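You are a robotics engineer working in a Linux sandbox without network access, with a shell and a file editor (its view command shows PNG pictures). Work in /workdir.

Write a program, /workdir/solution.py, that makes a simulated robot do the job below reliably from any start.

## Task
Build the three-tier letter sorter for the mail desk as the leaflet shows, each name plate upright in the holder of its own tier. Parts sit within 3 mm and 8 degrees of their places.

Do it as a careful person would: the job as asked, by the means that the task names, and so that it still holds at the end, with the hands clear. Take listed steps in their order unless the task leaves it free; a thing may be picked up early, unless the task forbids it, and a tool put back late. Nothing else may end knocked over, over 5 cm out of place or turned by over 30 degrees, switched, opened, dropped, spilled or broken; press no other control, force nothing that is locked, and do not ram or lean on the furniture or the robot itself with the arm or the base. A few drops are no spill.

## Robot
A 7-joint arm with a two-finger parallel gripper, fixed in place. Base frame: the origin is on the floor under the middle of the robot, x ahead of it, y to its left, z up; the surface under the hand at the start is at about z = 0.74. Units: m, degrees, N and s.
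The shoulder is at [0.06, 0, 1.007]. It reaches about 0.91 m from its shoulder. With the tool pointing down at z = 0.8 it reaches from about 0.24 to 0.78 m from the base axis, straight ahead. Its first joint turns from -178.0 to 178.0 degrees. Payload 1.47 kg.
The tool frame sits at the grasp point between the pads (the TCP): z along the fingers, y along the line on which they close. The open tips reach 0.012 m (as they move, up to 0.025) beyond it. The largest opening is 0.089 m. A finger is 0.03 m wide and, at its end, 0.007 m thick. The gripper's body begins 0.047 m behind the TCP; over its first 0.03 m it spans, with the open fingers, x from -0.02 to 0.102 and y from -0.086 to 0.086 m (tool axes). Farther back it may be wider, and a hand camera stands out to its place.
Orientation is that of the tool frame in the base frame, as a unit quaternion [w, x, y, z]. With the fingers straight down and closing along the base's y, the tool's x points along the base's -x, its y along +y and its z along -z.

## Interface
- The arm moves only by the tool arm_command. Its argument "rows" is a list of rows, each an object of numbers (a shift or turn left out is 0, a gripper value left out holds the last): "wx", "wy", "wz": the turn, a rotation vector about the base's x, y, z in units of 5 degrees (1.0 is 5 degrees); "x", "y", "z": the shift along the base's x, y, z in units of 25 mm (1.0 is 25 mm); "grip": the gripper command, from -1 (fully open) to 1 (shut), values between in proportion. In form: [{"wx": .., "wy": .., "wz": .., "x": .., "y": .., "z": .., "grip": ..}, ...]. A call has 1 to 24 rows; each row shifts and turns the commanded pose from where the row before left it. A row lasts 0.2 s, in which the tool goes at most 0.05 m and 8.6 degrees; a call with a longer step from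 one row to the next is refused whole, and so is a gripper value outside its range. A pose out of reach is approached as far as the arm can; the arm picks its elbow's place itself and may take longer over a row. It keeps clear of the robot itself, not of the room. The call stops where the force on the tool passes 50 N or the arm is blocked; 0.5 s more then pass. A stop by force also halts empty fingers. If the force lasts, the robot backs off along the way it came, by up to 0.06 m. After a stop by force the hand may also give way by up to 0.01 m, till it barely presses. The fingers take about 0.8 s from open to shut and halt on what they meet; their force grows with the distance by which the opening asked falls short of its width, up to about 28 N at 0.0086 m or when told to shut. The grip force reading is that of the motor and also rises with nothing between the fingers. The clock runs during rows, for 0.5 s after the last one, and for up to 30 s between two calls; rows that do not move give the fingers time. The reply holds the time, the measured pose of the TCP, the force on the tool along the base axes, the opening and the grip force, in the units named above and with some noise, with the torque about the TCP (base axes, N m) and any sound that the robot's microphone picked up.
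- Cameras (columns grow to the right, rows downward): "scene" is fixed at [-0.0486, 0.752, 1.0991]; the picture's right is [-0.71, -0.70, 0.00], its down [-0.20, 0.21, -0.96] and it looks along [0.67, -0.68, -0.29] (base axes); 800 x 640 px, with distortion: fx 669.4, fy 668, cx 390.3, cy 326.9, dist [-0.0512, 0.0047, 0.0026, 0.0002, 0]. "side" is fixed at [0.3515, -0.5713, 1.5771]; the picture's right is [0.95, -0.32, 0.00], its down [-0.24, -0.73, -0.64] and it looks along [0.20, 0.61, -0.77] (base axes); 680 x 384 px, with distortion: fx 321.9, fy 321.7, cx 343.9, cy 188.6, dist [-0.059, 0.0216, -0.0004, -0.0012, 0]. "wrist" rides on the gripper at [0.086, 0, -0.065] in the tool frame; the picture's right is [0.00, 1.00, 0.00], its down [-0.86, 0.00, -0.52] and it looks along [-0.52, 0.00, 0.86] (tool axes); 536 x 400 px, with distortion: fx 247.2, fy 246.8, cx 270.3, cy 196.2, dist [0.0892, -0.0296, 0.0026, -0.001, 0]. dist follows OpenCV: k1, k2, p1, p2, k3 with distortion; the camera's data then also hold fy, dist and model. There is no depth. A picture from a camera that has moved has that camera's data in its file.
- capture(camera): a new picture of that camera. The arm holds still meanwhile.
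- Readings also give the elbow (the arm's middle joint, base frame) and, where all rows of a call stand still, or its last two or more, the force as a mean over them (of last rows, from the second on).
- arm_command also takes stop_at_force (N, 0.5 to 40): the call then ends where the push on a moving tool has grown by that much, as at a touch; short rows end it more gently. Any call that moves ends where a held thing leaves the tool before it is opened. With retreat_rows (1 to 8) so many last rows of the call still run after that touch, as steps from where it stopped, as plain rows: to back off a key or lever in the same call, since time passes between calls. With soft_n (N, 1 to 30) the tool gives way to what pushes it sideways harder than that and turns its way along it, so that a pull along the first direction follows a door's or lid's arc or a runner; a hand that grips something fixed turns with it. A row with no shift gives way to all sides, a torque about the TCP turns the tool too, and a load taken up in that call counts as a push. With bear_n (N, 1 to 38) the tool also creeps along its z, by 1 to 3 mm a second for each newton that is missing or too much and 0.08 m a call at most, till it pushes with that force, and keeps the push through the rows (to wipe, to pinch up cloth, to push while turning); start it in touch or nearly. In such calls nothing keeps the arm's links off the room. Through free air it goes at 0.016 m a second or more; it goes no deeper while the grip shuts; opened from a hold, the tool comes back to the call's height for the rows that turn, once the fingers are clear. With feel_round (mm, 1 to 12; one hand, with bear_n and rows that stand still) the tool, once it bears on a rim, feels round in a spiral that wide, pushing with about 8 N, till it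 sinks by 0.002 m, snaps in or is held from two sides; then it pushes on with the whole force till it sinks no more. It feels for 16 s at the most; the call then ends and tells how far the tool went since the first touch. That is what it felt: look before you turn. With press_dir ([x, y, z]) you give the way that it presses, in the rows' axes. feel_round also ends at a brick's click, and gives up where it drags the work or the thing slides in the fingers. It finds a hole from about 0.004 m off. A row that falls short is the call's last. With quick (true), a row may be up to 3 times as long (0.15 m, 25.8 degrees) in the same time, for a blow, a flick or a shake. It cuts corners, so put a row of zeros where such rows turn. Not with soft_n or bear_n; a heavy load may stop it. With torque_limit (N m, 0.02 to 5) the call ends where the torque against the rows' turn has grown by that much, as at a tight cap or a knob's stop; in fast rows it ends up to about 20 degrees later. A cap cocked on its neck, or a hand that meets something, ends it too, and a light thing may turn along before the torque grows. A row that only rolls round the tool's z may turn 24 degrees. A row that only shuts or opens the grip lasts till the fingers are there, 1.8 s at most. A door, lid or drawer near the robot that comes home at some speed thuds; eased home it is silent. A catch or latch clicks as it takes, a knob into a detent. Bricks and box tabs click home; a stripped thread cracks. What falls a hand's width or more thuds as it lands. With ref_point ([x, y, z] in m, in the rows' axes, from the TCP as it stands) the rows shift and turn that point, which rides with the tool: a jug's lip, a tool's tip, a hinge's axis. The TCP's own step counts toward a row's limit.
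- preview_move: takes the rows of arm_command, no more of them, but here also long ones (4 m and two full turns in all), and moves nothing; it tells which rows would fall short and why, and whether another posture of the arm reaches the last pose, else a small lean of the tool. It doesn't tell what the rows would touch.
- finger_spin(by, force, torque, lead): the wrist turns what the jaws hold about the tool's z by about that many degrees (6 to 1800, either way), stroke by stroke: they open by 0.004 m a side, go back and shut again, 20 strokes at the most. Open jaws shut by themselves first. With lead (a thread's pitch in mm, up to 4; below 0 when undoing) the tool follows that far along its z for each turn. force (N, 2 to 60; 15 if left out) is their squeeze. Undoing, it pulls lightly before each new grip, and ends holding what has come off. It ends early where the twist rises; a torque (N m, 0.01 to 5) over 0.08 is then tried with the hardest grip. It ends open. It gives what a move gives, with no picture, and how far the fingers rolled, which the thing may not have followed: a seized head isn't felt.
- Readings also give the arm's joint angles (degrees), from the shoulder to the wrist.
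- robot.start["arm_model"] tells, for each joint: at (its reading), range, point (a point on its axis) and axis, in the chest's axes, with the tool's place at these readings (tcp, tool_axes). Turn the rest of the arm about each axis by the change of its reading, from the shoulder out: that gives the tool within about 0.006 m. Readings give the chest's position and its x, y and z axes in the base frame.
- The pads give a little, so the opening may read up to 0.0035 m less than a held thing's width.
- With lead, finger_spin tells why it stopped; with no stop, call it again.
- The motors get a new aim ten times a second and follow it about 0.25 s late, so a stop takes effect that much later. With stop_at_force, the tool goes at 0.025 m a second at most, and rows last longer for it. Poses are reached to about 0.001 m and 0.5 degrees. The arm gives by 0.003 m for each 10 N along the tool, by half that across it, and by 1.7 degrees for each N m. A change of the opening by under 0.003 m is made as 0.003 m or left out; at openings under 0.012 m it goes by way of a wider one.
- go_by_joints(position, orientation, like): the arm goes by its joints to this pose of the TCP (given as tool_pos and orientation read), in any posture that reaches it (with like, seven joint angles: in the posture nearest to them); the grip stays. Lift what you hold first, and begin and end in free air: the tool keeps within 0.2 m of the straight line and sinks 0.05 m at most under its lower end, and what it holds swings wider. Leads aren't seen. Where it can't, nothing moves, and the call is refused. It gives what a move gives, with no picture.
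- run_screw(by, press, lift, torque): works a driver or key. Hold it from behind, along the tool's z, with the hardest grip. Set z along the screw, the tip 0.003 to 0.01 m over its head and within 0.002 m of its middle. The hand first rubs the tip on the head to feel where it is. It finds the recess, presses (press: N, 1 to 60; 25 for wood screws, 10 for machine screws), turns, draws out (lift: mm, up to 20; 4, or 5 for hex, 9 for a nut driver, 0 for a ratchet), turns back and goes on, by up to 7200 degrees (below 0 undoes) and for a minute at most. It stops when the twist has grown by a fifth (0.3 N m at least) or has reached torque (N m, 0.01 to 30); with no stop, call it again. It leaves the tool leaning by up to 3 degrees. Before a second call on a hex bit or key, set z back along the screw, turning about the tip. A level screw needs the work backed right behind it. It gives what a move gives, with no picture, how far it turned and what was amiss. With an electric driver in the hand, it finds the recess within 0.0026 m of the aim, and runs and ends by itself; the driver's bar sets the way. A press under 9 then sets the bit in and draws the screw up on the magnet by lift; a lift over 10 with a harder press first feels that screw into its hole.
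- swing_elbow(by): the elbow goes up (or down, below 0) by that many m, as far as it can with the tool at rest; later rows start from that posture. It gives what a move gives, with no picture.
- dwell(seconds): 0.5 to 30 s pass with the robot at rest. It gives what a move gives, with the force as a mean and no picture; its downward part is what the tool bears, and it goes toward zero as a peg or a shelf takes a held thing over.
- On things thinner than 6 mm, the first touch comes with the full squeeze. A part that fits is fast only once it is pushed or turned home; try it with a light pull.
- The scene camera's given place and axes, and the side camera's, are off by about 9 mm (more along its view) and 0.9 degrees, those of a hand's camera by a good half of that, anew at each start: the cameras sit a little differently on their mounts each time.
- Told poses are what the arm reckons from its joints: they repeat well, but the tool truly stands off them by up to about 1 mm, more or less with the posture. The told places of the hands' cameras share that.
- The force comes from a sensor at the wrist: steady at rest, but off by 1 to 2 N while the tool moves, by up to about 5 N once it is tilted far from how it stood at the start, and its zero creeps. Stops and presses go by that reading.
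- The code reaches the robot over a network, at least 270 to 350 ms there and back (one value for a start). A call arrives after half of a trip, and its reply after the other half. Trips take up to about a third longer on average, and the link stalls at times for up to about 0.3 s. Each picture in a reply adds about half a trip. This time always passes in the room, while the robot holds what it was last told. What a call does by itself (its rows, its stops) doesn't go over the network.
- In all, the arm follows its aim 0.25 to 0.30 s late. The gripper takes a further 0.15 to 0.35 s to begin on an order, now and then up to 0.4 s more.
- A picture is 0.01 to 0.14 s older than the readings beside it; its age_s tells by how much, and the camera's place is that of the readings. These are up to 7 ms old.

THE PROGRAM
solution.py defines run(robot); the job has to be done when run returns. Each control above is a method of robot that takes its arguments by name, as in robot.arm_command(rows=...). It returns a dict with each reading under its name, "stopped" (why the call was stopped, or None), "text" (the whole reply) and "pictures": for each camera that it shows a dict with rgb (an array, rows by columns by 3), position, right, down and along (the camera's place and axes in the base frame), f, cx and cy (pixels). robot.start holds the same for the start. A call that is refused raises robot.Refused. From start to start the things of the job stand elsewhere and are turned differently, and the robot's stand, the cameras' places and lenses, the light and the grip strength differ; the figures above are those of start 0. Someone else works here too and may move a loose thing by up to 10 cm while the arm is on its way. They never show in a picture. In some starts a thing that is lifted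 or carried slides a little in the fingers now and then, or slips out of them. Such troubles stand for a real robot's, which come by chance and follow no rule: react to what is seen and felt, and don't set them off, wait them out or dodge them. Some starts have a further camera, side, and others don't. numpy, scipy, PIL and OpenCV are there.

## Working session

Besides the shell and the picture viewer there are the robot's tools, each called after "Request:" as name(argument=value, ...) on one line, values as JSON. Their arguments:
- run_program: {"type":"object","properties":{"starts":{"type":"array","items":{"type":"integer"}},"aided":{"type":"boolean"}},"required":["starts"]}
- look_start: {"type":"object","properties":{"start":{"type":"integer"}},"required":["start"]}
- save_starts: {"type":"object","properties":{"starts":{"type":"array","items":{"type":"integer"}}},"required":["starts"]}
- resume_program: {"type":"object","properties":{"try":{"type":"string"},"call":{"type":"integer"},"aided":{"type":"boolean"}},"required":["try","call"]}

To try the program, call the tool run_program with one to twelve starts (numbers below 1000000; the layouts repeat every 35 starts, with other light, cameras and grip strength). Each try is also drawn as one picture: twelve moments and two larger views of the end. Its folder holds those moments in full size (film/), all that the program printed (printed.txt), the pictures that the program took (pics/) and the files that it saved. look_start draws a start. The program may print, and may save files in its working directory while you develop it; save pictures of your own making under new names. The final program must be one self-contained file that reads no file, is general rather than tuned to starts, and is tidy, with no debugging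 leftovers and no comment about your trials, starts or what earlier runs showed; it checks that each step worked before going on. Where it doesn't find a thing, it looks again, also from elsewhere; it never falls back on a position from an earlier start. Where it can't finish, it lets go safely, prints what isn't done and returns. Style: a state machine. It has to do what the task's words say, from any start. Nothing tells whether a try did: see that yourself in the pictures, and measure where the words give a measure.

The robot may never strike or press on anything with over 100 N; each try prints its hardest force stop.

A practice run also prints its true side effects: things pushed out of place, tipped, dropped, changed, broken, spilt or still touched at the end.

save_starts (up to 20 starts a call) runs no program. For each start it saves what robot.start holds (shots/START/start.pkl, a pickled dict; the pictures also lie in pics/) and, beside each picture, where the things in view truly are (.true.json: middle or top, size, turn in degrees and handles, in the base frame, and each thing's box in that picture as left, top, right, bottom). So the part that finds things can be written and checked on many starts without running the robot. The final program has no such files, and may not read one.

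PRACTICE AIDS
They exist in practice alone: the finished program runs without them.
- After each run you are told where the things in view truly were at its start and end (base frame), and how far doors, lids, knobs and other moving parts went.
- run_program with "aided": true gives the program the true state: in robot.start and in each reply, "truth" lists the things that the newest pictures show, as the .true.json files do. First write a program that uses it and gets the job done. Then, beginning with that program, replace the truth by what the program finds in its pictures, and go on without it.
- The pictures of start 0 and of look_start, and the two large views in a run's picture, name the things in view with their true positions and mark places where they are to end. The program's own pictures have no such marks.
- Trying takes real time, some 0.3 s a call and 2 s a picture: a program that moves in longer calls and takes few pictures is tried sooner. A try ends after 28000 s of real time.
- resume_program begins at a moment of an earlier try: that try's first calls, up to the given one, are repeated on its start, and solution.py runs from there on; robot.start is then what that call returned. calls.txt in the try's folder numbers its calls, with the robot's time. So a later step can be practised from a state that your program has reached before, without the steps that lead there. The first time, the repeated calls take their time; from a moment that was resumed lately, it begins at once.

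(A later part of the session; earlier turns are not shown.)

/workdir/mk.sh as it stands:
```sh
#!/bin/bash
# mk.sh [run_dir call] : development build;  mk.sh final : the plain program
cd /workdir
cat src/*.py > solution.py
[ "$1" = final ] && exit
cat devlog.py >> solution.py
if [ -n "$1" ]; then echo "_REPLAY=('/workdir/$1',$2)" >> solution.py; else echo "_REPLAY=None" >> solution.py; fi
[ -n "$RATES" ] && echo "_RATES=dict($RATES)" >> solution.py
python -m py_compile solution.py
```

```bash
cd /workdir; cat src/c_vision.py src/d_find.py
```

```text
# ---------------------------------------------------------------- pictures

def told_pose(picture):
    left, _, right = np.linalg.svd(np.array([picture["right"], picture["down"], picture["along"]], float).T)
    pose = shift(*picture["position"])
    pose[:3, :3] = left @ right
    return pose


def tool_pose(reply):
    w, x, y, z = reply["orientation"]
    return twist(np.r_[reply["tool_pos"], Rotation.from_quat([x, y, z, w]).as_rotvec()])


def sample(image, pixels, method=cv2.INTER_LINEAR):
    """Values of an image at a two-dimensional array of pixel positions."""
    return cv2.remap(image, pixels.astype(np.float32), None, method, borderMode=cv2.BORDER_CONSTANT)


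def thin_edges(image, valid):
    """Edges one pixel wide; the two channels hold strength times the doubled direction."""
    gx, gy = (cv2.Sobel(image, cv2.CV_32F, *order, scale=1 / 8) for order in ((1, 0), (0, 1)))
    cos2, sin2 = (gx * gx - gy * gy).sum(2), (2 * gx * gy).sum(2)
    power = np.hypot(cos2, sin2) + 1e-6
    angle = 0.5 * np.arctan2(sin2, cos2)
    here = np.dstack(np.meshgrid(np.arange(image.shape[1]), np.arange(image.shape[0])))
    across = np.dstack([np.cos(angle), np.sin(angle)])
    crest = (power >= sample(power, here + across)) & (power >= sample(power, here - across))
    return (np.dstack([cos2, sin2]) * (crest * valid / (power + 25))[..., None]).astype(np.float32)


def widen(edges, blur):
    return cv2.GaussianBlur(edges, (0, 0), blur) * np.float32(blur * np.sqrt(2 * np.pi))


def doubled(directions):
    x, y = directions[..., 0], directions[..., 1]
    return np.stack([x * x - y * y, 2 * x * y], -1)


class HandCamera:
    """The wrist camera's lens, its told mount on the tool and the measured error of that."""

    def __init__(self, start):
        picture = start["pictures"]["wrist"]
        self.mount = inv(tool_pose(start)) @ told_pose(picture)
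        self.error = np.eye(4)
        self.focal = float(picture["f"])
        self.centre = np.array([picture["cx"], picture["cy"]], float)
        height, width = picture["rgb"].shape[:2]
        lens = np.array([[self.focal, 0, self.centre[0]],
                         [0, picture.get("fy", self.focal), self.centre[1]], [0, 0, 1]])
        self.pinhole = lens.copy()
        self.pinhole[1, 1] = self.focal
        self.lookup, _ = cv2.initUndistortRectifyMap(
            lens, np.array(picture.get("dist", np.zeros(5)), float), None, self.pinhole, (width, height), cv2.CV_32FC2)
        self.valid = ((self.lookup > 3) & (self.lookup < (width - 4, height - 4))).all(2).astype(np.float32)


class View:
    """One picture of the wrist camera, freed of distortion."""

    def __init__(self, camera, picture, readings):
        self.camera = camera
        self.tool = told_pose(picture) @ inv(camera.mount)
        self.tool[:3, 3] = readings["tool_pos"]
        self.fingers = hand_shape(readings["grip_width"], with_body=False)
        smooth = cv2.GaussianBlur(np.asarray(picture["rgb"], np.float32), (0, 0), 0.55)
        self.image = cv2.remap(smooth, camera.lookup, None, cv2.INTER_CUBIC, borderMode=cv2.BORDER_REPLICATE)
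        self._edges = {}

    @property
    def pose(self):
        return self.tool @ self.camera.mount @ self.camera.error

    def edges(self, blur):
        if blur not in self._edges:
            self._edges[blur] = (widen(self.edges(0), blur) if blur
                                 else thin_edges(cv2.GaussianBlur(self.image, (0, 0), 0.5), self.camera.valid))
        return self._edges[blur]

    def strange_edges(self, known):
        """The thin edges that none of the known (shape, pose) things accounts for."""
        edges = self.edges(0)
        expected = np.zeros_like(edges)
        for shape, pose in known:
            points, normals = self.outline(shape, pose)
            for pixel, normal in zip(self.pixels(apply(inv(self.pose) @ pose, points)), normals):
                ends = np.int32(pixel + 0.5 + np.outer((1, -1), normal[::-1] * (-1, 1)) * shape.step).tolist()
                cv2.line(expected, *ends, doubled(normal).tolist(), 3)
        return edges * ((edges * expected).sum(2) < 0.7 * np.linalg.norm(edges, axis=2))[..., None]

    def pixels(self, local):
        """Where points given in the camera's frame appear."""
        return local[..., :2] / np.maximum(local[..., 2:], 0.01) * self.camera.focal + self.camera.centre

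    def shows(self, points, screens=()):
        """Which points are in the picture and hidden by neither the fingers nor the (shape, pose) screens."""
        local = apply(inv(self.pose), points)
        shown = local[:, 2] > 0.02
        if shown.any():
            shown &= sample(self.camera.valid, self.pixels(local)[None])[0] > 0.99
        for shape, pose in [(self.fingers, self.tool), *screens]:
            back = inv(pose)
            shown[shown] = ~shape.hides(apply(back, self.pose[:3, 3]), apply(back, points[shown]))
        return shown

    def colours(self, points):
        return sample(self.image, self.pixels(apply(inv(self.pose), points))[None])[0]

    def outline(self, shape, pose, screens=()):
        """The visible edge points of a shape (in its own frame) and their normals in the picture."""
        points, tangents = shape.outline(apply(inv(pose), self.pose[:3, 3]))
        shown = self.shows(apply(pose, points), [(shape, pose), *screens])
        points, tangents, to_camera = points[shown], tangents[shown], inv(self.pose) @ pose
        along = unit(self.pixels(apply(to_camera, points + 1e-4 * tangents)) - self.pixels(apply(to_camera, points)))
        return points, along[:, ::-1] * (-1, 1)

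    def nearest_edges(self, pixels, normals, reach):
        """Offset along each normal to the likeliest edge, and a weight from 0 to 1 for it."""
        steps = span(2 * reach + 1.5, 0.5)
        rays = pixels[:, None] + steps[:, None] * normals[:, None]
        sideways = normals[:, None, ::-1] * (-1.2, 1.2)
        profile = sum(sample(self.image, rays + k * sideways, cv2.INTER_CUBIC) for k in (-1, 0, 1)) / 3
        slope, steps = np.linalg.norm(profile[:, 2:] - profile[:, :-2], axis=2), steps[2:-2]
        before, middle, after = slope[:, :-2], slope[:, 1:-1], slope[:, 2:]
        strength = np.where((middle > before) & (middle >= after), middle ** 2 / (middle ** 2 + 36), 0)
        best = np.arange(len(pixels)), (strength * np.exp(-0.5 * (steps / reach) ** 2)).argmax(1)
        bend = np.minimum(before[best] - 2 * middle[best] + after[best], -1e-6)
        return steps[best[1]] + np.clip(0.25 * (before[best] - after[best]) / bend, -0.5, 0.5), strength[best]

    def from_above(self, height, corner, size, cell):
        """The picture laid onto a level plane, and where that is covered."""
        plane = np.array([[cell, 0, corner[0]], [0, cell, corner[1]], [0, 0, height], [0, 0, 1]])
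        warp = self.camera.pinhole @ inv(self.pose)[:3] @ plane
        flags = cv2.INTER_LINEAR | cv2.WARP_INVERSE_MAP
        image, valid = (cv2.warpPerspective(layer, warp, size, flags=flags)
                        for layer in (self.image, self.camera.valid))
        depth = warp[2, 0] * np.arange(size[0]) + warp[2, 1] * np.arange(size[1])[:, None] + warp[2, 2]
        return image, cv2.erode(valid * (depth > 0), np.ones((3, 3)))


# ---------------------------------------------------------------- fitting shapes to pictures

class Match:
    """A shape's visible edge points in one view, each paired with an edge of the picture."""

    def __init__(self, view, shape, pose, screens, reach):
        self.view = view
        self.points, self.normals = view.outline(shape, pose, screens)
        self.targets, self.weights = np.zeros((0, 2)), np.zeros(0)
        if len(self.points):
            pixels = view.pixels(apply(inv(view.pose) @ pose, self.points))
            offsets, self.weights = view.nearest_edges(pixels, self.normals, reach)
            self.targets = pixels + offsets[:, None] * self.normals

    def equations(self, pose, frame, tolerance):
        """Misses in pixels, their robust weights, and their slopes against twists of `frame` and the camera."""
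        to_camera = inv(self.view.pose) @ pose
        local = apply(to_camera, self.points)
        misses = ((self.view.pixels(local) - self.targets) * self.normals).sum(1)
        pull = np.c_[self.normals, -(self.normals * local[:, :2]).sum(1) / local[:, 2]]
        pull *= self.view.camera.focal / local[:, 2:]
        inner = pull @ (to_camera @ frame)[:3, :3]
        return (misses, self.weights / (1 + (misses / tolerance) ** 2),
                np.c_[inner, np.cross(apply(inv(frame), self.points), inner)], -np.c_[pull, np.cross(local, pull)])


@dataclass
class Fit:
    pose: np.ndarray
    support: float
    count: int


def scan(views, shape, pose, twists, screens=(), blur=1.2, frame=np.eye(4)):
    """How well the pictures' edges agree with the shape after each twist of `frame` (0 to 1)."""
    moves = frame @ twist(twists) @ inv(frame)
    total, count = np.zeros(len(twists)), 0
    for view in views:
        points, normals = view.outline(shape, pose, screens)
        if len(points):
            poses = (inv(view.pose) @ pose @ moves).astype(np.float32)
            local = points.astype(np.float32) @ poses[:, :3, :3].transpose(0, 2, 1) + poses[:, None, :3, 3]
            total += np.clip((sample(view.edges(blur), view.pixels(local)) * doubled(normals)).sum(2), -0.2, 1).sum(1)
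            count += len(points)
    return total / max(count, 0.4 * len(views) * (len(shape.points) + 2 * len(shape.rod_points)))


def fit(views, shape, expected, errors, screens=(), start=None, frame=np.eye(4), reaches=(2.5, 1.6, 1.1)):
    """Refines a pose by its edges.  `errors` tells how far it may stray from `expected`, in `frame`."""
    pose = expected if start is None else start
    for reach in reaches:
        matches = [Match(view, shape, pose, screens, reach) for view in views]
        for _ in range(4):
            normal = np.diag(errors ** -2.0)
            right = normal @ untwist(inv(expected @ frame) @ pose @ frame)
            for match in matches:
                misses, weights, slopes, _ = match.equations(pose, frame, 0.45 * reach)
                normal = normal + 2 * (slopes.T * weights) @ slopes
                right = right + 2 * (slopes.T * weights) @ misses
            pose = pose @ frame @ twist(-np.linalg.solve(normal, right)) @ inv(frame)
    weights = np.concatenate([match.equations(pose, frame, 1.0)[1] for match in matches])
    return Fit(pose, weights.sum() / max(len(weights), 1), len(weights))


def locate(views, shape, guess, errors, twists, screens=(), blur=1.2, frame=np.eye(4)):
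    """Refines a guess, or the best place of a scan round it where that fits clearly better."""
    best = twists[scan(views, shape, guess, twists, screens, blur, frame).argmax()]
    near, far = (fit(views, shape, start, errors, screens, frame=frame)
                 for start in (guess, guess @ frame @ twist(best) @ inv(frame)))
    return far if far.support > near.support + 0.04 else near


def calibrate(camera, sightings, poses):
    """Solves for the camera's mounting error and returns the trays' poses.

    `sightings` holds (tray's colour, view, tray's pose in the camera's frame); `poses` the rough poses.
    """
    names = list(poses)
    errors = np.concatenate([spread(5, 5, 5, 1, 1, 1)] + [spread(50, 50, 1, 0.02, 0.02, 20)] * len(names))
    expected, poses = dict(poses), dict(poses)
    matches = [(name, Match(view, TRAY, view.pose @ seen, (), 1.1)) for name, view, seen in sightings]
    for tolerance in (20, 10, 5, 3, 2, 1.5, 1, 1):
        normal = np.diag(errors ** -2.0)
        right = normal @ np.concatenate([untwist(camera.error)]
                                        + [untwist(inv(expected[name]) @ poses[name]) for name in names])
        for name, match in matches:
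            misses, weights, of_tray, of_camera = match.equations(poses[name], np.eye(4), tolerance)
            slopes = np.c_[of_camera, of_tray]
            at = np.r_[0:6, np.arange(6) + 6 * (1 + names.index(name))]
            normal[np.ix_(at, at)] += 0.2 * (slopes.T * weights) @ slopes
            right[at] += 0.2 * (slopes.T * weights) @ misses
        steps = twist(-np.linalg.solve(normal, right).reshape(-1, 6))
        camera.error = camera.error @ steps[0]
        poses = {name: poses[name] @ step for name, step in zip(names, steps[1:])}
    return poses


# ---------------------------------------------------------------- finding things

FLAT = spread(6, 6, 6, 0.7, 0.7, 4)
UPRIGHT = spread(3, 3, 0.5, 0.2, 0.2, 0.01)
FLOOR_POINTS = grid(x=span(0.09, 0.015), y=span(0.06, 0.015), z=(FLOOR_Z,))[:, :3]
WALL_POINTS = np.vstack([grid(x=span(0.09, 0.01), y=(-0.0828, 0.0828), z=(0.022,)),
                         grid(x=(0.1168,), y=span(0.07, 0.01), z=(0.022,))])[:, :3]
PLATE_FACE = grid(x=span(0.026, 0.0065), z=(0.001, 0.007, 0.013))[:, :3]


def peaks(scores, radius, count):
    """Indices of the highest local maxima of a two-dimensional array."""
    tops = np.argwhere((scores == cv2.dilate(scores, np.ones((2 * radius + 1,) * 2))) & (scores > 0))
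    return tops[np.argsort(-scores[tuple(tops.T)])[:count]]


def distinct(fits, least_count, least_support=0.63, apart=0.03):
    """The convincing fits, one for each place, the best first."""
    kept = []
    for result in sorted(fits, key=lambda result: -result.support):
        if (result.support > least_support and result.count > least_count
                and all(gap(result.pose, other.pose) > apart for other in kept)):
            kept.append(result)
    return kept


def match_from_above(view, points, tangents, height, centre, reach, cell, yaws, count):
    """Level poses at which an outline in the plane `height` agrees best with the picture."""
    half = int(np.linalg.norm(points[:, :2], axis=1).max() / cell) + 2
    size = 2 * (int(reach / cell) + half) + 1
    corner = np.asarray(centre[:2]) - cell * (size // 2)
    edges = widen(thin_edges(*view.from_above(height, corner, (size, size), cell)), 1.2)
    scores = []
    for yaw in yaws:
        template = np.zeros((2 * half + 1, 2 * half + 1, 2), np.float32)
        columns, rows = np.round(apply(turn(z=yaw), points)[:, :2] / cell).astype(int).T + half
        np.add.at(template, (rows, columns), -doubled(apply(turn(z=yaw), tangents)))
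        scores.append(cv2.matchTemplate(edges, template, cv2.TM_CCORR))
    scores = np.array(scores)
    return [shift(*(corner + cell * (np.array([column, row]) + half)), height)
            @ turn(z=yaws[scores[:, row, column].argmax()]) for row, column in peaks(scores.max(0), 3, count)]


def median_colour(view, shape, pose, points):
    points = apply(pose, points)
    points = points[view.shows(points, [(shape, pose)])]
    return np.median(view.colours(points), axis=0) + 1 if len(points) >= 8 else None


def tray_colour(view, pose):
    """Judged by the walls, which unlike the floor catch no glare."""
    floor, walls = (median_colour(view, TRAY, pose, points) for points in (FLOOR_POINTS, WALL_POINTS))
    if floor is None or walls is None or floor[1] > 1.12 * floor[::2].mean() or floor[0] > 1.45 * floor[2]:
        return None
    if walls[2] > 1.5 * walls[0] and floor[2] > 1.15 * floor[0] and walls[2] > 1.2 * walls[1] + 3:
        return "blue"
    return "white" if walls.mean() > 0.4 * np.percentile(view.image[::4, ::4].mean(2), 97) else "black"


def find_trays(view, centre, reach):
    """The best fit for each colour of tray whose middle lies within `reach` of `centre`."""
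    rim = TRAY.points[:, 2] > 38 * MM
    guesses = []
    for height in (TABLE_Z + 0.028, TABLE_Z + 0.05):
        places = match_from_above(view, TRAY.points[rim], TRAY.tangents[rim], height, centre, reach,
                                  2.5 * MM, np.arange(0, 360, 3.0), 24)
        guesses += [guess for guess in (place @ shift(z=-0.04) for place in places) if tray_colour(view, guess)][:8]
    offsets = grid(span(0.006, 0.002), span(0.006, 0.002), span(0.012, 0.004), rz=span(2, 2))
    fits = [locate([view], TRAY, guess @ turn(z=flip), FLAT, offsets) for guess in guesses for flip in (0, 180)]
    fits = distinct(fits, 200, least_support=0.55, apart=0.16)
    return {colour: result for result in fits[::-1] if (colour := tray_colour(view, result.pose))}


def find_posts(views, shape, height, centre, reach, screens, count):
    """Likely places of an upright, round shape, the best first."""
    tile, cell = 21, 2.5 * MM
    middles = span(reach, tile * cell)
    offsets = (np.arange(tile) - tile // 2) * cell
    scores = np.block([[scan(views, shape, shift(centre[0] + x, centre[1] + y, height), grid(offsets, offsets),
                             screens).reshape(tile, tile) for y in middles] for x in middles])
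    origin = np.asarray(centre[:2]) + middles[0] + offsets[0]
    return [shift(*(origin + cell * index), height) for index in peaks(scores.astype(np.float32), 6, count)]


def tint(colours, name):
    """How clearly (0 to 1) colours are those of steel, of wood, or of the plate or tier of that name."""
    red, green, blue = np.moveaxis(np.log(np.maximum(colours, 0) + 12), -1, 0)
    margins = {"red": (red - green - 0.4, 0.45 - abs(green - blue)),
               "yellow": (green - blue - 0.55, 0.45 - abs(red - green - 0.25)),
               "green": (green - red - 0.08, green - blue - 0.35),
               "blue": (blue - red - 0.2, blue - green - 0.08),
               "white": (0.33 - abs(red - blue), 0.2 - abs(green - (red + blue) / 2), green - np.log(110)),
               "black": (0.33 - abs(red - blue), 0.2 - abs(green - (red + blue) / 2), np.log(120) - green),
               "wood": (red - blue - 0.28, 0.4 - abs(red - green - 0.1)),
               "steel": (0.33 - abs(red - blue), 0.2 - abs(green - (red + blue) / 2))}[name]
    return np.clip(np.min(margins, axis=0) / 0.15, 0, 1)


def tint_at(views, name, points):
    """Mean tint over the views at an array of points."""
    return np.mean([tint(sample(view.image, view.pixels(apply(inv(view.pose), points))), name) for view in views], 0)


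def find_risers(views, centre, reach, screens):
    """Poses of the risers that stand in sleeves."""
    places = find_posts(views, STORED_RISER, BOARD_Z + 38 * MM, centre, reach, screens, 14)
    return distinct([fit(views, STORED_RISER, pose, UPRIGHT, screens) for pose in places], 90, 0.52)


def find_hoops(views, centre, reach, screens):
    """Poses of the hoops that stand in sleeves; one visible leg is enough."""
    results = []
    for leg in find_posts(views, STORED_LEG, BOARD_Z + 2 * MM, centre, reach, screens, 16):
        swings, options = grid(rz=span(9, 1)), []
        for yaw in range(0, 360, 18):
            guess = leg @ turn(z=yaw) @ shift(x=0.085)
            scores = scan(views, STORED_HOOP, guess, swings, screens, frame=shift(x=-0.085))
            options.append((scores.max(), leg @ turn(z=yaw) @ twist(swings[scores.argmax()]) @ shift(x=0.085)))
        results.append(fit(views, STORED_HOOP, max(options, key=lambda option: option[0])[1],
                           spread(3, 3, 0.5, 0.5, 0.1, 2), screens))
    return distinct(results, 150, 0.57)


def find_plates(views, centre, reach, screens, colour):
    """Poses of the plates of that colour that stand upright on a board."""
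    cell, height = 3 * MM, BOARD_Z + 15 * MM
    steps = span(reach, cell)
    places = grid(centre[0] + steps, centre[1] + steps, (height + 8 * MM,))[:, :3].reshape(len(steps), -1, 3)
    votes = cv2.GaussianBlur(tint_at(views, colour, places).astype(np.float32) ** 2, (0, 0), 2.5)
    offsets = grid(span(0.021, 0.0015), span(0.009, 0.0015), rz=(-3, 0, 3))
    results = []
    for i, j in peaks(votes, 8, 12):
        options = []
        for yaw in range(0, 180, 9):
            guess = shift(*places[i, j, :2], height) @ turn(z=yaw)
            poses = guess @ twist(offsets)
            faces = PLATE_FACE @ poses[:, :3, :3].transpose(0, 2, 1) + poses[:, None, :3, 3]
            scores = tint_at(views, colour, faces).mean(1) * scan(views, STANDING_PLATE, guess, offsets, screens)
            options.append((scores.max(), poses[scores.argmax()]))
        result = fit(views, STANDING_PLATE, max(options, key=lambda option: option[0])[1],
                     spread(2, 2, 0.5, 1, 0.2, 3), screens)
        if tint_at(views, colour, apply(result.pose, PLATE_FACE)[None]).mean() > 0.3:
            results.append(result)
    return distinct(results, 70)
```

```bash
cd /workdir; cat src/e_arm.py src/f_kit.py
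```

```text
# ---------------------------------------------------------------- the arm

SHOULDER = np.array([0.06, 0.0, 1.007])
FULL_OPENING = 0.0888
FAST, STEADY, SLOW, CREEP = 45 * MM, 20 * MM, 4 * MM, 1.2 * MM  # the way gone in one row


def bearing(position):
    return np.degrees(np.arctan2(position[1] - SHOULDER[1], position[0] - SHOULDER[0]))


def wrist_turn(pose):
    """Turn of the hand from the middle of the last joint's range."""
    return wrap(yaw_of(pose) - bearing(pose[:3, 3]))


def reach_margin(pose):
    """How much farther the wrist could go out or in; below zero the pose is out of reach."""
    axis = pose[:3, 2]
    flange = pose[:3, 3] - 0.247 * axis - SHOULDER
    distance = np.linalg.norm(flange - 0.076 * square_to(flange - 0.15 * Z, axis))
    return min(0.64 - distance, distance - 0.13)


def blend(start, goal, share):
    """A pose between two others, reached without winding the wrist past its ends."""
    position = start[:3, 3] + share * (goal[:3, 3] - start[:3, 3])
    yaw = bearing(position) + wrist_turn(start) + share * (wrist_turn(goal) - wrist_turn(start))
    first, last = (untwist(inv(hand_pose(pose[:3, 3], yaw_of(pose))) @ pose) for pose in (start, goal))
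    return hand_pose(position, yaw) @ twist(first + share * (last - first))


def way_between(start, goal):
    """Shift and rotation vector along the base's axes."""
    return np.r_[goal[:3, 3] - start[:3, 3], untwist(goal @ inv(start))[3:]]


def moved(pose, way):
    result = twist(np.r_[0, 0, 0, way[3:]]) @ pose
    result[:3, 3] = pose[:3, 3] + way[:3]
    return result


class Dropped(Exception):
    """The held part has left the fingers."""


class Arm:
    """Moves the tool through poses and keeps its latest readings."""

    def __init__(self, robot):
        self.robot = robot
        self.reply = robot.start
        self.camera = HandCamera(robot.start)
        self.held = 0.0     # the width of what the fingers hold

    @property
    def pose(self):
        return tool_pose(self.reply)

    @property
    def height(self):
        return self.reply["tool_pos"][2]

    @property
    def opening(self):
        return self.reply["grip_width"]

    @property
    def wound_up(self):
        """Whether the elbow has swung far aside or the wrist has flipped over."""
        _, _, swing, _, roll, bend, _ = self.reply["joint angles"]
        return abs(swing) > (60 if self.held else 35) or abs(roll) > 130 or bend < 0

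    @property
    def force(self):
        return np.array(self.reply["ft_force"])

    def _read(self, reply):
        self.reply = reply
        if self.held and (self.opening < 0.4 * self.held or "left the tool" in (reply["stopped"] or "")):
            self.held = 0.0
            raise Dropped

    def look(self):
        return View(self.camera, self.robot.capture(camera="wrist")["pictures"]["wrist"], self.reply)

    def move(self, *legs, opening=None, touch=None):
        """Runs (pose, pace) legs in straight lines.  True unless something stopped the tool."""
        rows, aims = [], [self.pose]
        for goal, pace in legs:
            way = way_between(aims[-1], goal)
            length = max(np.linalg.norm(way[:3]) / pace, np.degrees(np.linalg.norm(way[3:])) / min(8.4, 300 * pace))
            count = max(1, int(np.ceil(length - 1e-6)))
            values = np.r_[way[:3] / 0.025, np.degrees(way[3:]) / 5] / count
            for _ in range(count):
                rows.append(dict(zip(("x", "y", "z", "wx", "wy", "wz"), values.tolist())))
                aims.append(moved(aims[-1], way / count))
        if opening is not None:
            rows[0]["grip"] = self._grip_value(opening)
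        options = {"stop_at_force": touch} if touch else {}
        for first in range(0, len(rows), 24):
            self._read(self.robot.arm_command(rows=rows[first:first + 24], **options))
            short = np.linalg.norm(aims[min(first + 24, len(rows))][:3, 3] - self.pose[:3, 3])
            if self.reply["stopped"] or short > 8 * MM:
                return False
        return True

    def rise(self, *stages, **options):
        """Goes straight up or down through (height over the present pose, pace) stages."""
        return self.move(*((shift(z=height) @ self.pose, pace) for height, pace in stages), **options)

    def align(self, goal, lever, tolerance):
        """Takes up what the joints fall short by, till points `lever` from the tool are in place.

        Short steps overshoot, since the joints stick and slip, so each is asked for only in part.
        """
        for _ in range(3):
            way = way_between(self.pose, goal)
            off, turned = np.linalg.norm(way[:2]), lever * np.linalg.norm(way[3:])
            if max(off, turned) < tolerance:
                break
            way[:2] *= max(0.5, 1 - 0.4 * MM / max(off, 0.1 * MM))
            way[2] *= abs(way[2]) > MM
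            way[3:] *= 0.7 * (turned > tolerance)
            self.move((moved(self.pose, way), SLOW), (moved(self.pose, way), SLOW))

    def wobble(self, drop, radius, touch):
        """Goes down in small circles, which lets a pin slide over a chamfer where it would stick."""
        count = max(12, int(drop / (0.3 * MM)))
        legs = []
        for row in range(1, count + 1):
            swing, angle = radius * min(1, row / 2, (count - row) / 2), row * np.pi / 3
            legs.append((shift(swing * np.cos(angle), swing * np.sin(angle), -drop * row / count) @ self.pose, SLOW))
        return self.move(*legs, touch=touch)

    def shut(self, width):
        """True if the fingers have met a thing of that width."""
        self._read(self.robot.arm_command(rows=[{"grip": 1.0}]))
        self.held = width if abs(self.opening - width) < 1.5 * MM + 0.05 * width else 0.0
        return self.held > 0

    def open(self, opening):
        self.held = 0.0
        self._read(self.robot.arm_command(rows=[{"grip": self._grip_value(opening)}]))

    def wait(self, seconds):
        self._read(self.robot.dwell(seconds=seconds))

    @staticmethod
    def _grip_value(opening):
        return float(np.clip(1 - 2 * opening / FULL_OPENING, -1, 1))

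    def straighten(self, goal):
        """Goes to a pose in free air with the elbow over the arm, where reach and wrist range are largest."""
        x, y, z, w = Rotation.from_matrix(goal[:3, :3]).as_quat().tolist()
        posture = [float(bearing(goal[:3, 3])), 10, 0, 105, 0, 70, float(-wrist_turn(goal))]
        with contextlib.suppress(self.robot.Refused):
            self._read(self.robot.go_by_joints(position=goal[:3, 3].tolist(), orientation=[w, x, y, z], like=posture))


# ---------------------------------------------------------------- the kit and the leaflet

@dataclass(eq=False)
class Kind:
    """How parts of one kind look and how they are handled."""
    shape: Shape
    stored: Shape       # together with what it stands in on the board
    fallen: Shape
    sketch: np.ndarray
    face: np.ndarray    # points that show its colour
    width: float        # between the pads
    opening: float      # of the fingers before the grasp
    depth: float        # how far it goes into its seat
    chamfer: float      # how far it goes in before it is guided
    lever: float        # from the grip to the farthest pin or hole
    pace: float         # where it may meet its seat
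    grips: list         # where the pads take it when it is upright, x toward the camera
    pitches: tuple      # leans of the hand that still give a sound grip
    pinches: list       # (middle, closing axis, width) in millimetres, for when it has fallen over
    righting: list      # (place along its z axis, width) in millimetres, to stand it up from lying flat
    symmetries: list
    rests: np.ndarray   # which of its directions point up when it rests on level ground
    tumble: tuple       # after a fall: its usual turn about x, and the scatter of its turns about x, y and z
    play: np.ndarray    # how loosely its place in the fingers is known, in the tool's frame
    convincing: float   # the least support of a fit that shows it to be there


HALF_TURNS = [turn(z=yaw) for yaw in (0, 180)]
ALL_ROUND = [turn(z=yaw) for yaw in range(0, 360, 30)]

PLATES = Kind(
    PLATE, STANDING_PLATE, PLATE, PLATE.sketch(60), face=grid(x=span(0.024, 0.012), z=(-0.003, 0.012))[:, :3],
    width=3 * MM, opening=20 * MM, depth=9 * MM, chamfer=2 * MM, lever=0.03, pace=0.6 * MM,
    grips=[shift(z=13 * MM) @ yaw for yaw in HALF_TURNS], pitches=(0, 10, -10),
    pinches=([((0, 0, z), X, 60) for z in (0, 9, -9)] + [((x, 0, 0), Z, 30) for x in (0, 20, -20)]
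             + [((x, 0, z), Y, 3) for x in (0, 22, -22) for z in (8, -8)]),
    righting=[(9, 60)], symmetries=HALF_TURNS, rests=np.array([Y, -Y]), tumble=(90, 45, 35, 180),
    play=spread(0.2, 0.4, 0.2, 0.1, 0.2, 0.05), convincing=0.5)
RISERS = Kind(
    RISER, STORED_RISER, lying_riser_shape(), riser_sketch(), face=grid(z=span(0.028, 0.014))[:, :3],
    width=15 * MM, opening=35 * MM, depth=16 * MM, chamfer=4 * MM, lever=0.04, pace=1.5 * MM,
    grips=[shift(z=6 * MM) @ yaw for yaw in ALL_ROUND], pitches=(0, 10, 20, 30),
    pinches=[((0, 0, z), X, 15) for z in (0, 10, -10)] + [((0, 0, 0), Z, 72)],
    righting=[(6, 15)], symmetries=[yaw @ turn(x=flip) for yaw in ALL_ROUND for flip in (0, 180)],
    rests=np.array([Z, -Z] + [turn(z=yaw)[0, :3] for yaw in range(0, 360, 2)]),
    tumble=(90, 30, 0, 180), play=spread(0.5, 0.6, 0.5, 0.2, 0.5, 0.01), convincing=0.45)
HOOPS = Kind(
    HOOP, STORED_HOOP, HOOP.gleaming(), HOOP.gleaming().sketch(60), face=grid(x=span(0.06, 0.03), z=(0.059,))[:, :3],
    width=8 * MM, opening=30 * MM, depth=16 * MM, chamfer=4 * MM, lever=0.09, pace=1.5 * MM,
    grips=[shift(z=57 * MM) @ yaw for yaw in HALF_TURNS], pitches=(0, 10, -10),
    pinches=[((x, 0, 59), None, 8) for x in (0, 15, -15, 30, -30)],
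    righting=[], symmetries=HALF_TURNS, rests=np.array([turn(x=tilt)[2, :3] for tilt in (95, -95)]), tumble=(75, 40, 8, 25),
    play=spread(0.5, 0.6, 0.5, 2, 0.5, 0.3), convincing=0.45)
TIERS = Kind(
    TRAY, TRAY, TRAY, tray_sketch(), face=grid(x=span(0.1, 0.05), y=span(0.07, 0.035), z=(FLOOR_Z,))[:, :3],
    width=3 * MM, opening=26 * MM, depth=16 * MM, chamfer=4 * MM, lever=0.12, pace=1.5 * MM,
    grips=[shift(y=y * MM, z=21 * MM) @ yaw for y in (84.5, -84.5) for yaw in HALF_TURNS], pitches=(0, 10, -10),
    pinches=[], righting=[], symmetries=[np.eye(4)], rests=np.array([Z]), tumble=(0, 14, 10, 12),
    play=spread(1, 0.6, 1, 3, 2, 0.5), convincing=0.4)
KINDS = {"plate": PLATES, "riser": RISERS, "hoop": HOOPS, "tier": TIERS}


@dataclass(eq=False)
class Part:
    name: str
    pose: np.ndarray
    shape: Shape        # as it looks where it is; a tier's includes the small parts put into it
    home: np.ndarray    # where the kit had it
    placed: bool = False

    @property
    def kind(self):
        return KINDS[self.name.split()[-1]]

    @property
    def colour(self):
        return self.name.split()[0] if " " in self.name else "steel"

    @property
    def hull(self):
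        return apply(self.pose, self.shape.hull)


@dataclass(eq=False)
class Step:
    name: str           # of the part to put in
    tier: str           # that takes it
    seat: np.ndarray    # in that tier's frame
    push: float = 10    # the hardest that the part is pushed, in newtons
    done: bool = False

    def __str__(self):
        return f"{self.name} onto the {self.tier}"


def leaflet_steps():
    """A plate's holder overhangs the risers, so a firm push on it would tip an upper tier."""
    steps = []
    for tier, plate, above in (("black", "red", "blue"), ("blue", "yellow", "white"), ("white", "green", None)):
        tier = f"{tier} tier"
        steps.append(Step(f"{plate} plate", tier, shift(-125.2 * MM, 0, 19 * MM) @ turn(z=90), 4 if steps else 7))
        if above:
            steps += [Step("riser", tier, shift(x * MM, y * MM, 60 * MM)) for x, y in BOSSES]
            steps.append(Step(f"{above} tier", tier, shift(z=80 * MM)))
        else:
            steps += [Step("hoop", tier, shift(0, y * MM, 24 * MM)) for y in (94, -94)]
    return steps


# ---------------------------------------------------------------- grips

PAD_CENTRE = 14 * MM    # beyond the TCP
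SKIM = 0.4 * MM         # between the fingertips and the floor on which a fallen part lies


@dataclass
class Grip:
    hold: np.ndarray        # the tool's pose in the part's frame
    width: float
    opening: float
    cost: float
    ready: bool = True      # the part can go into its seat in this grip
    grounded: bool = False  # the fingertips reach down to the floor


def upright_grips(kind):
    return [Grip(place @ hand_pose((0, 0, 0), 0, pitch) @ shift(z=-PAD_CENTRE), kind.width, kind.opening, abs(pitch) / 4)
            for place, pitch in itertools.product(kind.grips, kind.pitches)]


def laid_flat(kind, pose, floor):
    return frame_at((*pose[:2, 3], floor + kind.width / 2), Z, pose[:3, 2])


def righting_grips(kind):
    """Slanting grips on a part that is laid flat; a quarter turn of the hand then stands it upright."""
    flips = [symmetry for symmetry in kind.symmetries if symmetry[1, 1] > 0.99]
    return [Grip(flip @ hand_pose((0, SKIM - kind.width / 2, z * MM), 90, pitch) @ shift(15 * MM, 0, -tip_reach(width * MM)),
                 width * MM, (width + 12) * MM, 0, grounded=True)
            for flip, (z, width), pitch in itertools.product(flips, kind.righting, (-30, -38))]


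def pinches(part):
    """Ways to get hold of a part that lies anyhow, good only for carrying it to a better place."""
    grips, floor = [], part.hull[:, 2].min() + SKIM
    for middle, axis, width in part.kind.pinches:
        across = unit(np.cross(part.pose[:3, 0], Z)) if axis is None else part.pose[:3, :3] @ axis
        if abs(across[2]) > 0.7:
            continue
        across[2] *= abs(across[2]) > 0.3
        centre = apply(part.pose, np.multiply(middle, MM))
        off_centre = np.linalg.norm(np.subtract(middle, part.kind.pinches[0][0]))
        for sign, (pitch, aside) in itertools.product((1, -1), ((0, 0), (0, 10), (0, -10), (25, 14), (-25, -14))):
            pose = frame_at(centre, sign * across, -Z) @ turn(y=pitch) @ shift(aside * MM, 0, 8 * MM - tip_reach(width * MM))
            short = max(0, floor - apply(pose, fingertips(width * MM))[:, 2].min())
            cost = 100 + abs(aside) + abs(pitch) + off_centre / 2 + width / 4 + 30 * abs(across[2])
            grips.append(Grip(inv(part.pose) @ shift(z=short) @ pose, width * MM, (width + 12) * MM, cost, False, short > 0))
    return grips


def floor_places(part, hold, tier):
    """Tool poses that lay a held plate or riser on a tier's floor, as flat as a modest lean of the hand allows."""
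    axes = (hand_pose((0, 0, 0), 0) @ inv(hold))[:3, :3].T
    upper_side = square_to(Z, axes[2]) if part.kind is RISERS else axes[1] * np.copysign(1, axes[1, 2])
    lean = min(np.arccos(np.clip(upper_side[2], -1, 1)), np.radians(35))
    hand = twist(np.r_[0, 0, 0, lean * unit(np.cross(upper_side, Z))]) @ hand_pose((0, 0, 0), 0)
    for yaw in ALL_ROUND:
        pose = yaw @ hand @ inv(hold)
        place = tier.pose[:3, 3] - 0.03 * square_to(pose[:3, 2], Z) - pose[:3, 3]
        place[2] = tier.pose[2, 3] + FLOOR_Z - apply(pose, part.shape.hull)[:, 2].min()
        yield shift(*place) @ pose @ hold


def hanging_places(hold, tier):
    """Tool poses that lay a hoop's bar across a rear corner of a tier, where its legs can swing down outside."""
    bar = frame_at((0, 0, 0.059), np.cross(-hold[:3, 2], X), square_to(-hold[:3, 2], X))
    for side, half_turn in itertools.product((1, -1), HALF_TURNS):
        chord = tier.pose @ shift(0.0765, 0.0425 * side, 0.044) @ turn(z=-45 * side)
        pose = chord @ half_turn @ inv(bar)
        if side * chord[:3, 1] @ pose[:3, 2] < 0.2:
            yield pose @ hold


# ---------------------------------------------------------------- the room

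class Room:
    """A map of the heights of all that stands on the table."""
    CELL, CORNER, SIZE = 2 * MM, np.array([0.0, -0.75]), (500, 825)

    def __init__(self, heights=None):
        self.heights = np.full(self.SIZE, TABLE_Z, np.float32) if heights is None else heights
        self._widened = {0: self.heights}

    def _cells(self, points):
        cells = np.clip((points[..., :2] - self.CORNER) // self.CELL, 0, np.array(self.SIZE) - 1).astype(int)
        return cells[..., 0], cells[..., 1]

    def _widen(self, margin):
        """The map with all things grown by a margin; one below zero takes thin things away instead."""
        if margin not in self._widened:
            disc = cv2.getStructuringElement(cv2.MORPH_ELLIPSE, (2 * round(abs(margin) / self.CELL) + 1,) * 2)
            self._widened[margin] = (cv2.dilate(self.heights, disc) if margin > 0
                                     else cv2.erode(self._widen(4 * MM), disc))
        return self._widened[margin]

    def plus(self, *clouds):
        heights = self.heights.copy()
        for points in clouds:
            np.maximum.at(heights, self._cells(points), points[:, 2].astype(np.float32))
        return Room(heights)

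    def plus_leaflet(self, back, middle):
        """The leaflet leans back from the line x = `back`, behind the kit."""
        x, y = (np.indices(self.SIZE) + 0.5) * self.CELL + self.CORNER[:, None, None]
        slope = TABLE_Z + np.clip(2.2 * (x - back), 0, 0.25) * (abs(y - middle) < 0.28)
        return Room(np.maximum(self.heights, slope.astype(np.float32)))

    def plus_boards(self, views):
        """The boards are where all the views show wood."""
        layers = [view.from_above(BOARD_Z, self.CORNER + self.CELL / 2, self.SIZE, self.CELL) for view in views]
        votes = sum((tint(image, "wood") > 0.5) * valid for image, valid in layers)
        return Room(np.maximum(self.heights, np.float32(BOARD_Z) * (votes.T > len(views) - 0.5)))

    def intrusion(self, points, margin):
        """How far each point lies under the top of anything within `margin` of it."""
        return self._widen(margin)[self._cells(points)] - points[..., 2]

    def ground(self, points):
        """Heights under the points of what is broad enough to lie on."""
        return self._widen(-10 * MM)[self._cells(points)]

    def engulfs(self, points, margin=0):
        """Whether a thing made of these points would stick in something else."""
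        return (self.intrusion(points, margin) > 5 * MM).mean() > 0.2

    def strain(self, pose, opening):
        """How ill a tool pose suits the arm and the room; at some hundreds it cannot be used."""
        points = apply(pose, hand_shape(round(opening, 3)).hull)
        crowding = sum(weight * np.maximum(self.intrusion(points, margin), 0).sum()
                       for margin, weight in ((8 * MM, 300), (20 * MM, 10), (40 * MM, 1)))
        crowding += 3000 * np.maximum(self.intrusion(apply(pose, fingertips(opening)), 2 * MM) - 2 * MM, 0).sum()
        reach = min(reach_margin(pose), reach_margin(shift(z=0.06) @ pose))
        winding = abs(wrist_turn(pose))
        stretching = max(0, pose[:2, 2] @ unit(pose[:2, 3] - SHOULDER[:2]) - 0.5)
        return (crowding + (max(0, 0.03 - reach) / 0.003) ** 2 + 60 * stretching
                + winding / 90 + (max(0, winding - 135) / 3) ** 2)


# ---------------------------------------------------------------- finding a part that may lie anyhow

def agreement(views, edge_maps, part, poses, room):
    """How well edges and colours agree with a part at each of many poses; rough, and blind to what hides what."""
    points, tangents, offsets, weights = np.hsplit(part.kind.sketch.astype(np.float32), (3, 6, 7))
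    face, scores = part.kind.face.astype(np.float32), []
    for chunk in np.array_split(poses.astype(np.float32), len(poses) // 4000 + 1):
        total = 0
        for view, edges in zip(views, edge_maps):
            to_camera = inv(view.pose).astype(np.float32) @ chunk
            axes, origin = to_camera[:, :3, :3].transpose(0, 2, 1), to_camera[:, None, :3, 3]
            local, along = points @ axes + origin, tangents @ axes
            normals = unit(along[..., 1::-1] * local[..., 2:] - local[..., 1::-1] * along[..., 2:]) * np.float32([-1, 1])
            local[..., :2] += normals * offsets
            total += np.clip((sample(edges, view.pixels(local)) * doubled(normals) * weights).sum(2), -0.7, 0.7).mean(1)
            colours = sample(view.image, view.pixels(face @ axes + origin))
            total += {PLATES: 1, TIERS: 0.4}.get(part.kind, 0.1) * tint(colours, part.colour).mean(1)
        scores.append(total / len(views) - misplacement(part.kind, chunk, room))
    return np.concatenate(scores)


def scattered_poses(part, centre, scatter, room, random):
    """Poses in which a part may have come to rest; a fifth of them stand as it last did."""
    count, kind = 10000, part.kind
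    askew = np.where(random.random(count) < 0.6, random.uniform(0.3, 1.5, count), 0)
    angles = random.normal(0, kind.tumble[1:], (count, 3)) * np.c_[askew, askew, np.ones(count)]
    angles += (kind.tumble[0], 0, yaw_of(part.pose))
    angles[:, 2] += 180 * random.integers(0, min(2, len(kind.symmetries)), count)
    poses = np.tile(part.pose, (count, 1, 1))
    poses[:, :2, 3] = centre[:2] + random.normal(0, scatter, (count, 2)) * random.uniform(0.3, 1, (count, 1))
    fallen, pushed = poses[count // 5:], poses[:count // 5]
    pushed[:, :3, :3] = twist(random.normal(0, 0.17, (len(pushed), 1)) * np.r_[0, 0, 0, Z])[:, :3, :3] @ part.pose[:3, :3]
    fallen[:, :3, :3] = Rotation.from_euler("xyz", angles[count // 5:], True).as_matrix()
    fallen[:, :2, 3] -= fallen[:, :2, :3] @ kind.shape.hull.mean(0)
    points = few_points(kind, fallen)
    fallen[:, 2, 3] += (room.ground(points) - points[..., 2]).max(1) + random.exponential(3 * MM, len(fallen))
    return poses


def few_points(kind, poses):
    """Points spread over a part, for each of many poses."""
    points = kind.shape.hull[np.linspace(0, len(kind.shape.hull) - 1, 40).astype(int)].astype(np.float32)
    return points @ poses[..., :3, :3].swapaxes(-1, -2) + poses[..., None, :3, 3]


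def misplacement(kind, poses, room):
    """A penalty for poses in which a part would stick in the ground or hover over it."""
    points = few_points(kind, poses)
    sunk, hovering = (room.ground(points) - points[..., 2]).max(-1), -room.intrusion(points, 8 * MM).max(-1)
    return 20 * np.maximum(np.maximum(sunk - 2 * MM, hovering - 10 * MM), 0)


def likely_poses(views, part, centre, scatter, room, known):
    """Tries many poses at random and improves the best of them in ever finer steps."""
    random, kind = np.random.default_rng(0), part.kind
    strange = [view.strange_edges(known) for view in views]
    poses = np.concatenate([scattered_poses(part, centre, scatter, room, random) for _ in range(20)])
    coarse = 2 if kind is TIERS else 1
    scores = agreement(views, [widen(edges, 3 * coarse) for edges in strange], part, poses, room)
    middle, levers = kind.shape.hull.mean(0), 1.5 * np.sqrt(kind.shape.hull.var(0).sum() - kind.shape.hull.var(0) + 1e-4)
    for keep, tries, step, blur in ((2000, 20, 4 * coarse, 3 * coarse), (1500, 20, 3 * coarse, 2 * coarse), (800, 30, 3, 2),
                                    (250, 40, 2, 2), (80, 60, 1.3, 1.2), (60, 60, 0.8, 1.2)):
        twists = random.normal(0, step * MM, (keep * tries, 6)) / np.r_[1, 1, 1, levers]
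        twists[::tries] = 0
        poses = np.repeat(poses[np.argsort(-scores)[:keep]], tries, 0) @ shift(*middle) @ twist(twists) @ shift(*-middle)
        scores = agreement(views, [widen(edges, blur) for edges in strange], part, poses, room)
        best = np.arange(keep) * tries + scores.reshape(keep, tries).argmax(1)
        poses, scores = poses[best], scores[best]
    return distinct([Fit(*pair, 1) for pair in zip(poses, scores)], 0, 0.22, 6 * MM)[:8]


def at_rest(kind, pose, floor):
    """The nearest pose in which a part lies or stands by itself on a level floor."""
    up = pose[:3, :3] @ kind.rests[(kind.rests @ pose[2, :3]).argmax()]
    middle = shift(*apply(pose, kind.shape.hull.mean(0)))
    pose = middle @ twist(np.r_[0, 0, 0, np.arccos(min(up[2], 1)) * unit(np.cross(up, Z))]) @ inv(middle) @ pose
    return shift(z=floor - apply(pose, kind.shape.hull)[:, 2].min()) @ pose


def fit_loose(views, kind, rough, room, screens):
    """Refines a rough pose.  Resting flat is likelier than leaning, and is preferred where it fits about as well."""
    floor, options = np.median(room.ground(few_points(kind, rough))), []
    for shape in dict.fromkeys((kind.shape, kind.fallen)):
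        result = fit(views, shape, rough, spread(3, 3, 3, 5, 5, 5), screens)
        options.append((result.support - 0.06, result))
        for guess in (at_rest(kind, result.pose, height) for height in {floor, max(floor, BOARD_Z)}):
            result = locate(views, shape, guess, spread(3, 3, 0.3, 0.1, 0.1, 4), grid(span(0.008, 0.001), span(0.008, 0.001)),
                            screens, frame=inv(guess) @ shift(*guess[:3, 3]))
            options.append((result.support, result))
    return max(options, key=lambda option: option[0] - misplacement(kind, option[1].pose, room))[1]


def has_colour(views, part, pose):
    if part.kind is TIERS:
        return any(tray_colour(view, pose) == part.colour for view in views)
    return tint_at(views, part.colour, apply(pose, part.kind.face)[None]).mean() > 0.35


def lettering_is_up(views, pose, screens):
    """The lettering runs nearer to a plate's top edge than to its bottom edge."""
    face = grid(x=span(0.02, 0.001), z=span(0.011, 0.001))[:, :3]
    moment = 0
    for view in views:
        points = apply(pose, face)
        strokes = abs(np.diff(view.colours(points).mean(1).reshape(41, -1), axis=0))
        shown = view.shows(points, screens).reshape(41, -1)
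        facing = abs(unit(view.pose[:3, 3] - pose[:3, 3]) @ pose[:3, 1])
        moment += facing * ((strokes * (shown[1:] & shown[:-1])) @ span(0.011, 0.001)).sum()
    return moment > 0


def fit_in_seat(views, kind, seat, screens):
    return locate(views, kind.shape, seat, spread(1, 1, 3, 2, 2, 1), grid(z=np.arange(17) * MM), screens)


def find_loose(views, part, centre, scatter, room, others, seats):
    """The pose of a part near `centre` or in one of the `seats`, or None."""
    kind, known = part.kind, [(other.shape, other.pose) for other in others]
    screens = [(other.shape, other.pose) for other in others if other.kind is TIERS]
    fits = [fit_in_seat(views, kind, seat, screens) for seat in seats]
    if kind is RISERS:
        floors = np.unique(room.ground(centre + grid(span(0.04, 0.04), span(0.04, 0.04))[:, :3]).round(3))
        for floor in {BOARD_Z, *floors}:
            fits += [result for place in find_posts(views, RISER, floor + 36 * MM, centre, 0.06, screens, 2)
                     if (result := fit(views, RISER, place, UPRIGHT, screens)).support > 0.6]
    fits = distinct(fits, 130, 0.55, 0)
    for rough in likely_poses(views, part, centre, scatter, room, known):
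        result = fit_loose(views, kind, rough.pose, room, screens)
        if min(rough.support, 0.4) + result.support > 0.9:
            fits.append(result)
    fits = [result for result in distinct(fits, 100, 0.5, 0) if has_colour(views, part, result.pose)
            and (any(gap(result.pose, seat) < 0.017 for seat in seats) or not room.engulfs(apply(result.pose, kind.shape.hull), 2 * MM))]
    if not fits:
        return None
    pose = fits[0].pose
    if kind is RISERS:
        axis = pose[:3, 2] * np.copysign(1, pose[2, 2])
        return frame_at(pose[:3, 3], square_to(Z + 0.01 * X, axis), axis)
    if kind is PLATES:
        slotted = lean_of(pose) < 25 and any(gap(pose, seat) < 0.01 for seat in seats)
        return pose if (is_upright(pose) if slotted else lettering_is_up(views, pose, screens)) else pose @ turn(y=180)
    return pose
```

```bash
cd /workdir; cat devlog.py; cat st.py; ./mk.sh; ls runs | tail -20
```

```text
import pickle as _pk, time as _tm, sys as _sys
_TRACE = []; _ARMED = [None]; _DROPS = {}; _RNG = [None]
def _note(*a): _TRACE.append(' '.join(str(x) for x in a))
def _f(v, k=1): return np.array2string(np.asarray(v) * k, precision=1, suppress_small=True, max_line_width=200)
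_U = np.array([1e3, 1e3, 1e3, 57.3, 57.3, 57.3])
class _Logged:
    def __init__(s, robot, replay=None, upto=0):
        s._r = robot; s.replay = replay; s.upto = upto; s.start = replay[0][2] if replay else robot.start
        s.Refused = robot.Refused if robot else RuntimeError; s.log = [('start', {}, s.start, 0)]; s.t0 = _tm.time()
    def __getattr__(s, name):
        def call(**k):
            n = len(s.log)
            if n <= s.upto:
                assert s.replay[n][0] == name, (n, name, s.replay[n][0])
                k, r = s.replay[n][1:3]
            elif s._r is None: raise StopIteration
            elif name == 'arm_command' and _ARMED[0] is not None:
                rows = k['rows']; m = min(int(_ARMED[0] * len(rows)), 14); _ARMED[0] = None
                rows = [dict(x) for x in rows[:m + 2]]; rows[min(m, len(rows) - 1)]['grip'] = 1 - 2 * (_B[0].arm.opening + 0.014) / 0.0888
                r = s._r.arm_command(rows=rows + [{'z': 0}] * 2 + [{'z': 0, 'grip': 1}] + [{'z': 0}] * 4)
                r['stopped'] = 'stopped: the held thing left the tool (made up)'
            else: r = getattr(s._r, name)(**k)
            s.log.append((name, k, r, _tm.time() - s.t0))
            if name == 'capture': _note(f'  #{n} capture')
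            else: _note(f'  #{n}', name[:5], len(k.get('rows', ())), 't', r['t'], _f(r['tool_pos'], 1e3), 'F', r['ft_force'], 'w', round(r['grip_width'] * 1e3, 1), 'j3', r['joint angles'][2], (r['stopped'] or '')[:70])
            return r
        return call
_locate = locate
def locate(views, shape, guess, errors, twists, screens=(), blur=1.2, frame=np.eye(4)):
    r = _locate(views, shape, guess, errors, twists, screens, blur, frame)
    who = _sys._getframe(1).f_code.co_name
    if _ROBOT[0] is None: return r
    if who == 'fit_in_seat': who = _sys._getframe(2).f_code.co_name.strip('<>')
    if who not in ('find_trays', 'fit_loose'):
        _note(f'    {who} n={r.count} s={r.support:.2f} d', _f(untwist(inv(guess @ frame) @ r.pose @ frame) * _U), 'at', _f(r.pose[:3, 3], 1e3), round(yaw_of(r.pose), 1))
        if _ROBOT[0]._r is None: _FITS.append((who, len(_ROBOT[0].log) - 1, views, shape, guess, r, screens))
    return r
_find_loose = find_loose
def find_loose(*a):
    p = _find_loose(*a); _note('    found', None if p is None else (_f(p[:3, 3], 1e3), _f(p[:3, 2]), round(yaw_of(p)))); return p
_setback = Builder.setback
def _sb(self, trouble, remedy): _note('!!', trouble); return _setback(self, trouble, remedy)
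Builder.setback = _sb
_RATES = {}
_FITS, _ROBOT, _B = [], [None], [None]
def _wrap_state(name):
    f = getattr(Builder, name)
    def g(self):
        _B[0] = self; _note(name.upper(), self.step, f'[after call {len(_ROBOT[0].log) - 1}]')
        if name == 'aim' and _RATES and id(self.step) not in _DROPS:
            _DROPS[id(self.step)] = 1; a, b = _RNG[0].random(2)
            if a < _RATES.get(self.step.name.split()[-1], 0): _ARMED[0] = b
        if name == 'grasp': _note('    grip', self.part.name, 'ready', self.grip.ready, 'w', self.grip.width, 'cost', round(self.grip.cost), round(self.grip_cost(self.room(self.part), self.part.pose, self.grip)), 'lean', round(lean_of(self.part.pose @ self.grip.hold)), 'part', _f(self.part.pose[:3, 3], 1e3), _f(self.part.pose[:3, 2]))
        if name == 'insert': _note('    goal', self.part.name.replace(' ', '_'), *self.nearest_seating().ravel().round(5))
        return f(self)
    setattr(Builder, name, g)
for _s in State:
    if _s is not State.DONE: _wrap_state(_s.name.lower())
_run = run
def run(robot):
    _ROBOT[0] = r = _Logged(robot, _pk.load(open(_REPLAY[0] + '/log.pkl', 'rb')), _REPLAY[1]) if _REPLAY else _Logged(robot)
    _RNG[0] = np.random.default_rng(int(r.start['pictures']['wrist']['rgb'].astype(int).sum()))
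    try:
        _run(r)
    finally:
        _pk.dump(r.log, open('log.pkl', 'wb')); open('trace.txt', 'w').write('\n'.join(_TRACE) + '\n')
"""digest of runs: setbacks, weak fits"""
import sys,re,glob,os
for d in sys.argv[1:]:
    T=open(d+'/trace.txt').read().split('\n');P=open(d+'/printed.txt').read().strip().split('\n');st='';out=[]
    for l in T:
        if re.match('[A-Z]',l): st=l
        if l.startswith('!!'): out.append(f"  {st.split()[0]} {st.split()[-1]} {l[3:]}")
        if l.startswith('    found') and os.environ.get('V'): out.append(l)
        if l.startswith('    grip') and os.environ.get('V') and abs(float(l.split('[')[-1].strip(' ]').split()[-1]))<.99: out.append(l)
        m=re.match(r'    (\w+) n=(\d+) s=([\d.]+) d \[(.*?)\]',l)
        if m and m[1]!='listcomp' and m[1]!='find_loose':
            v=[abs(float(x)) for x in m[4].split()]
            if float(m[3])<.5 or (m[1]!='sight_tier' and max(v)>(2 if m[1]=='measure_hold' else 2.5)): out.append(f"  {st[:20]} {st.split()[-1]} {l.strip().split(' at ')[0]}")
    print('==',d[5:],P[-1][-150:]);out and print('\n'.join(out))
020_start48
021_start112
021_start70
021_start99
022_start112
022_start48
022_start70
022_start99
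023_start99
024_start99
025_start120
025_start121
025_start122
025_start123
025_start124
025_start125
025_start126
025_start127
025_start128
025_start129
```

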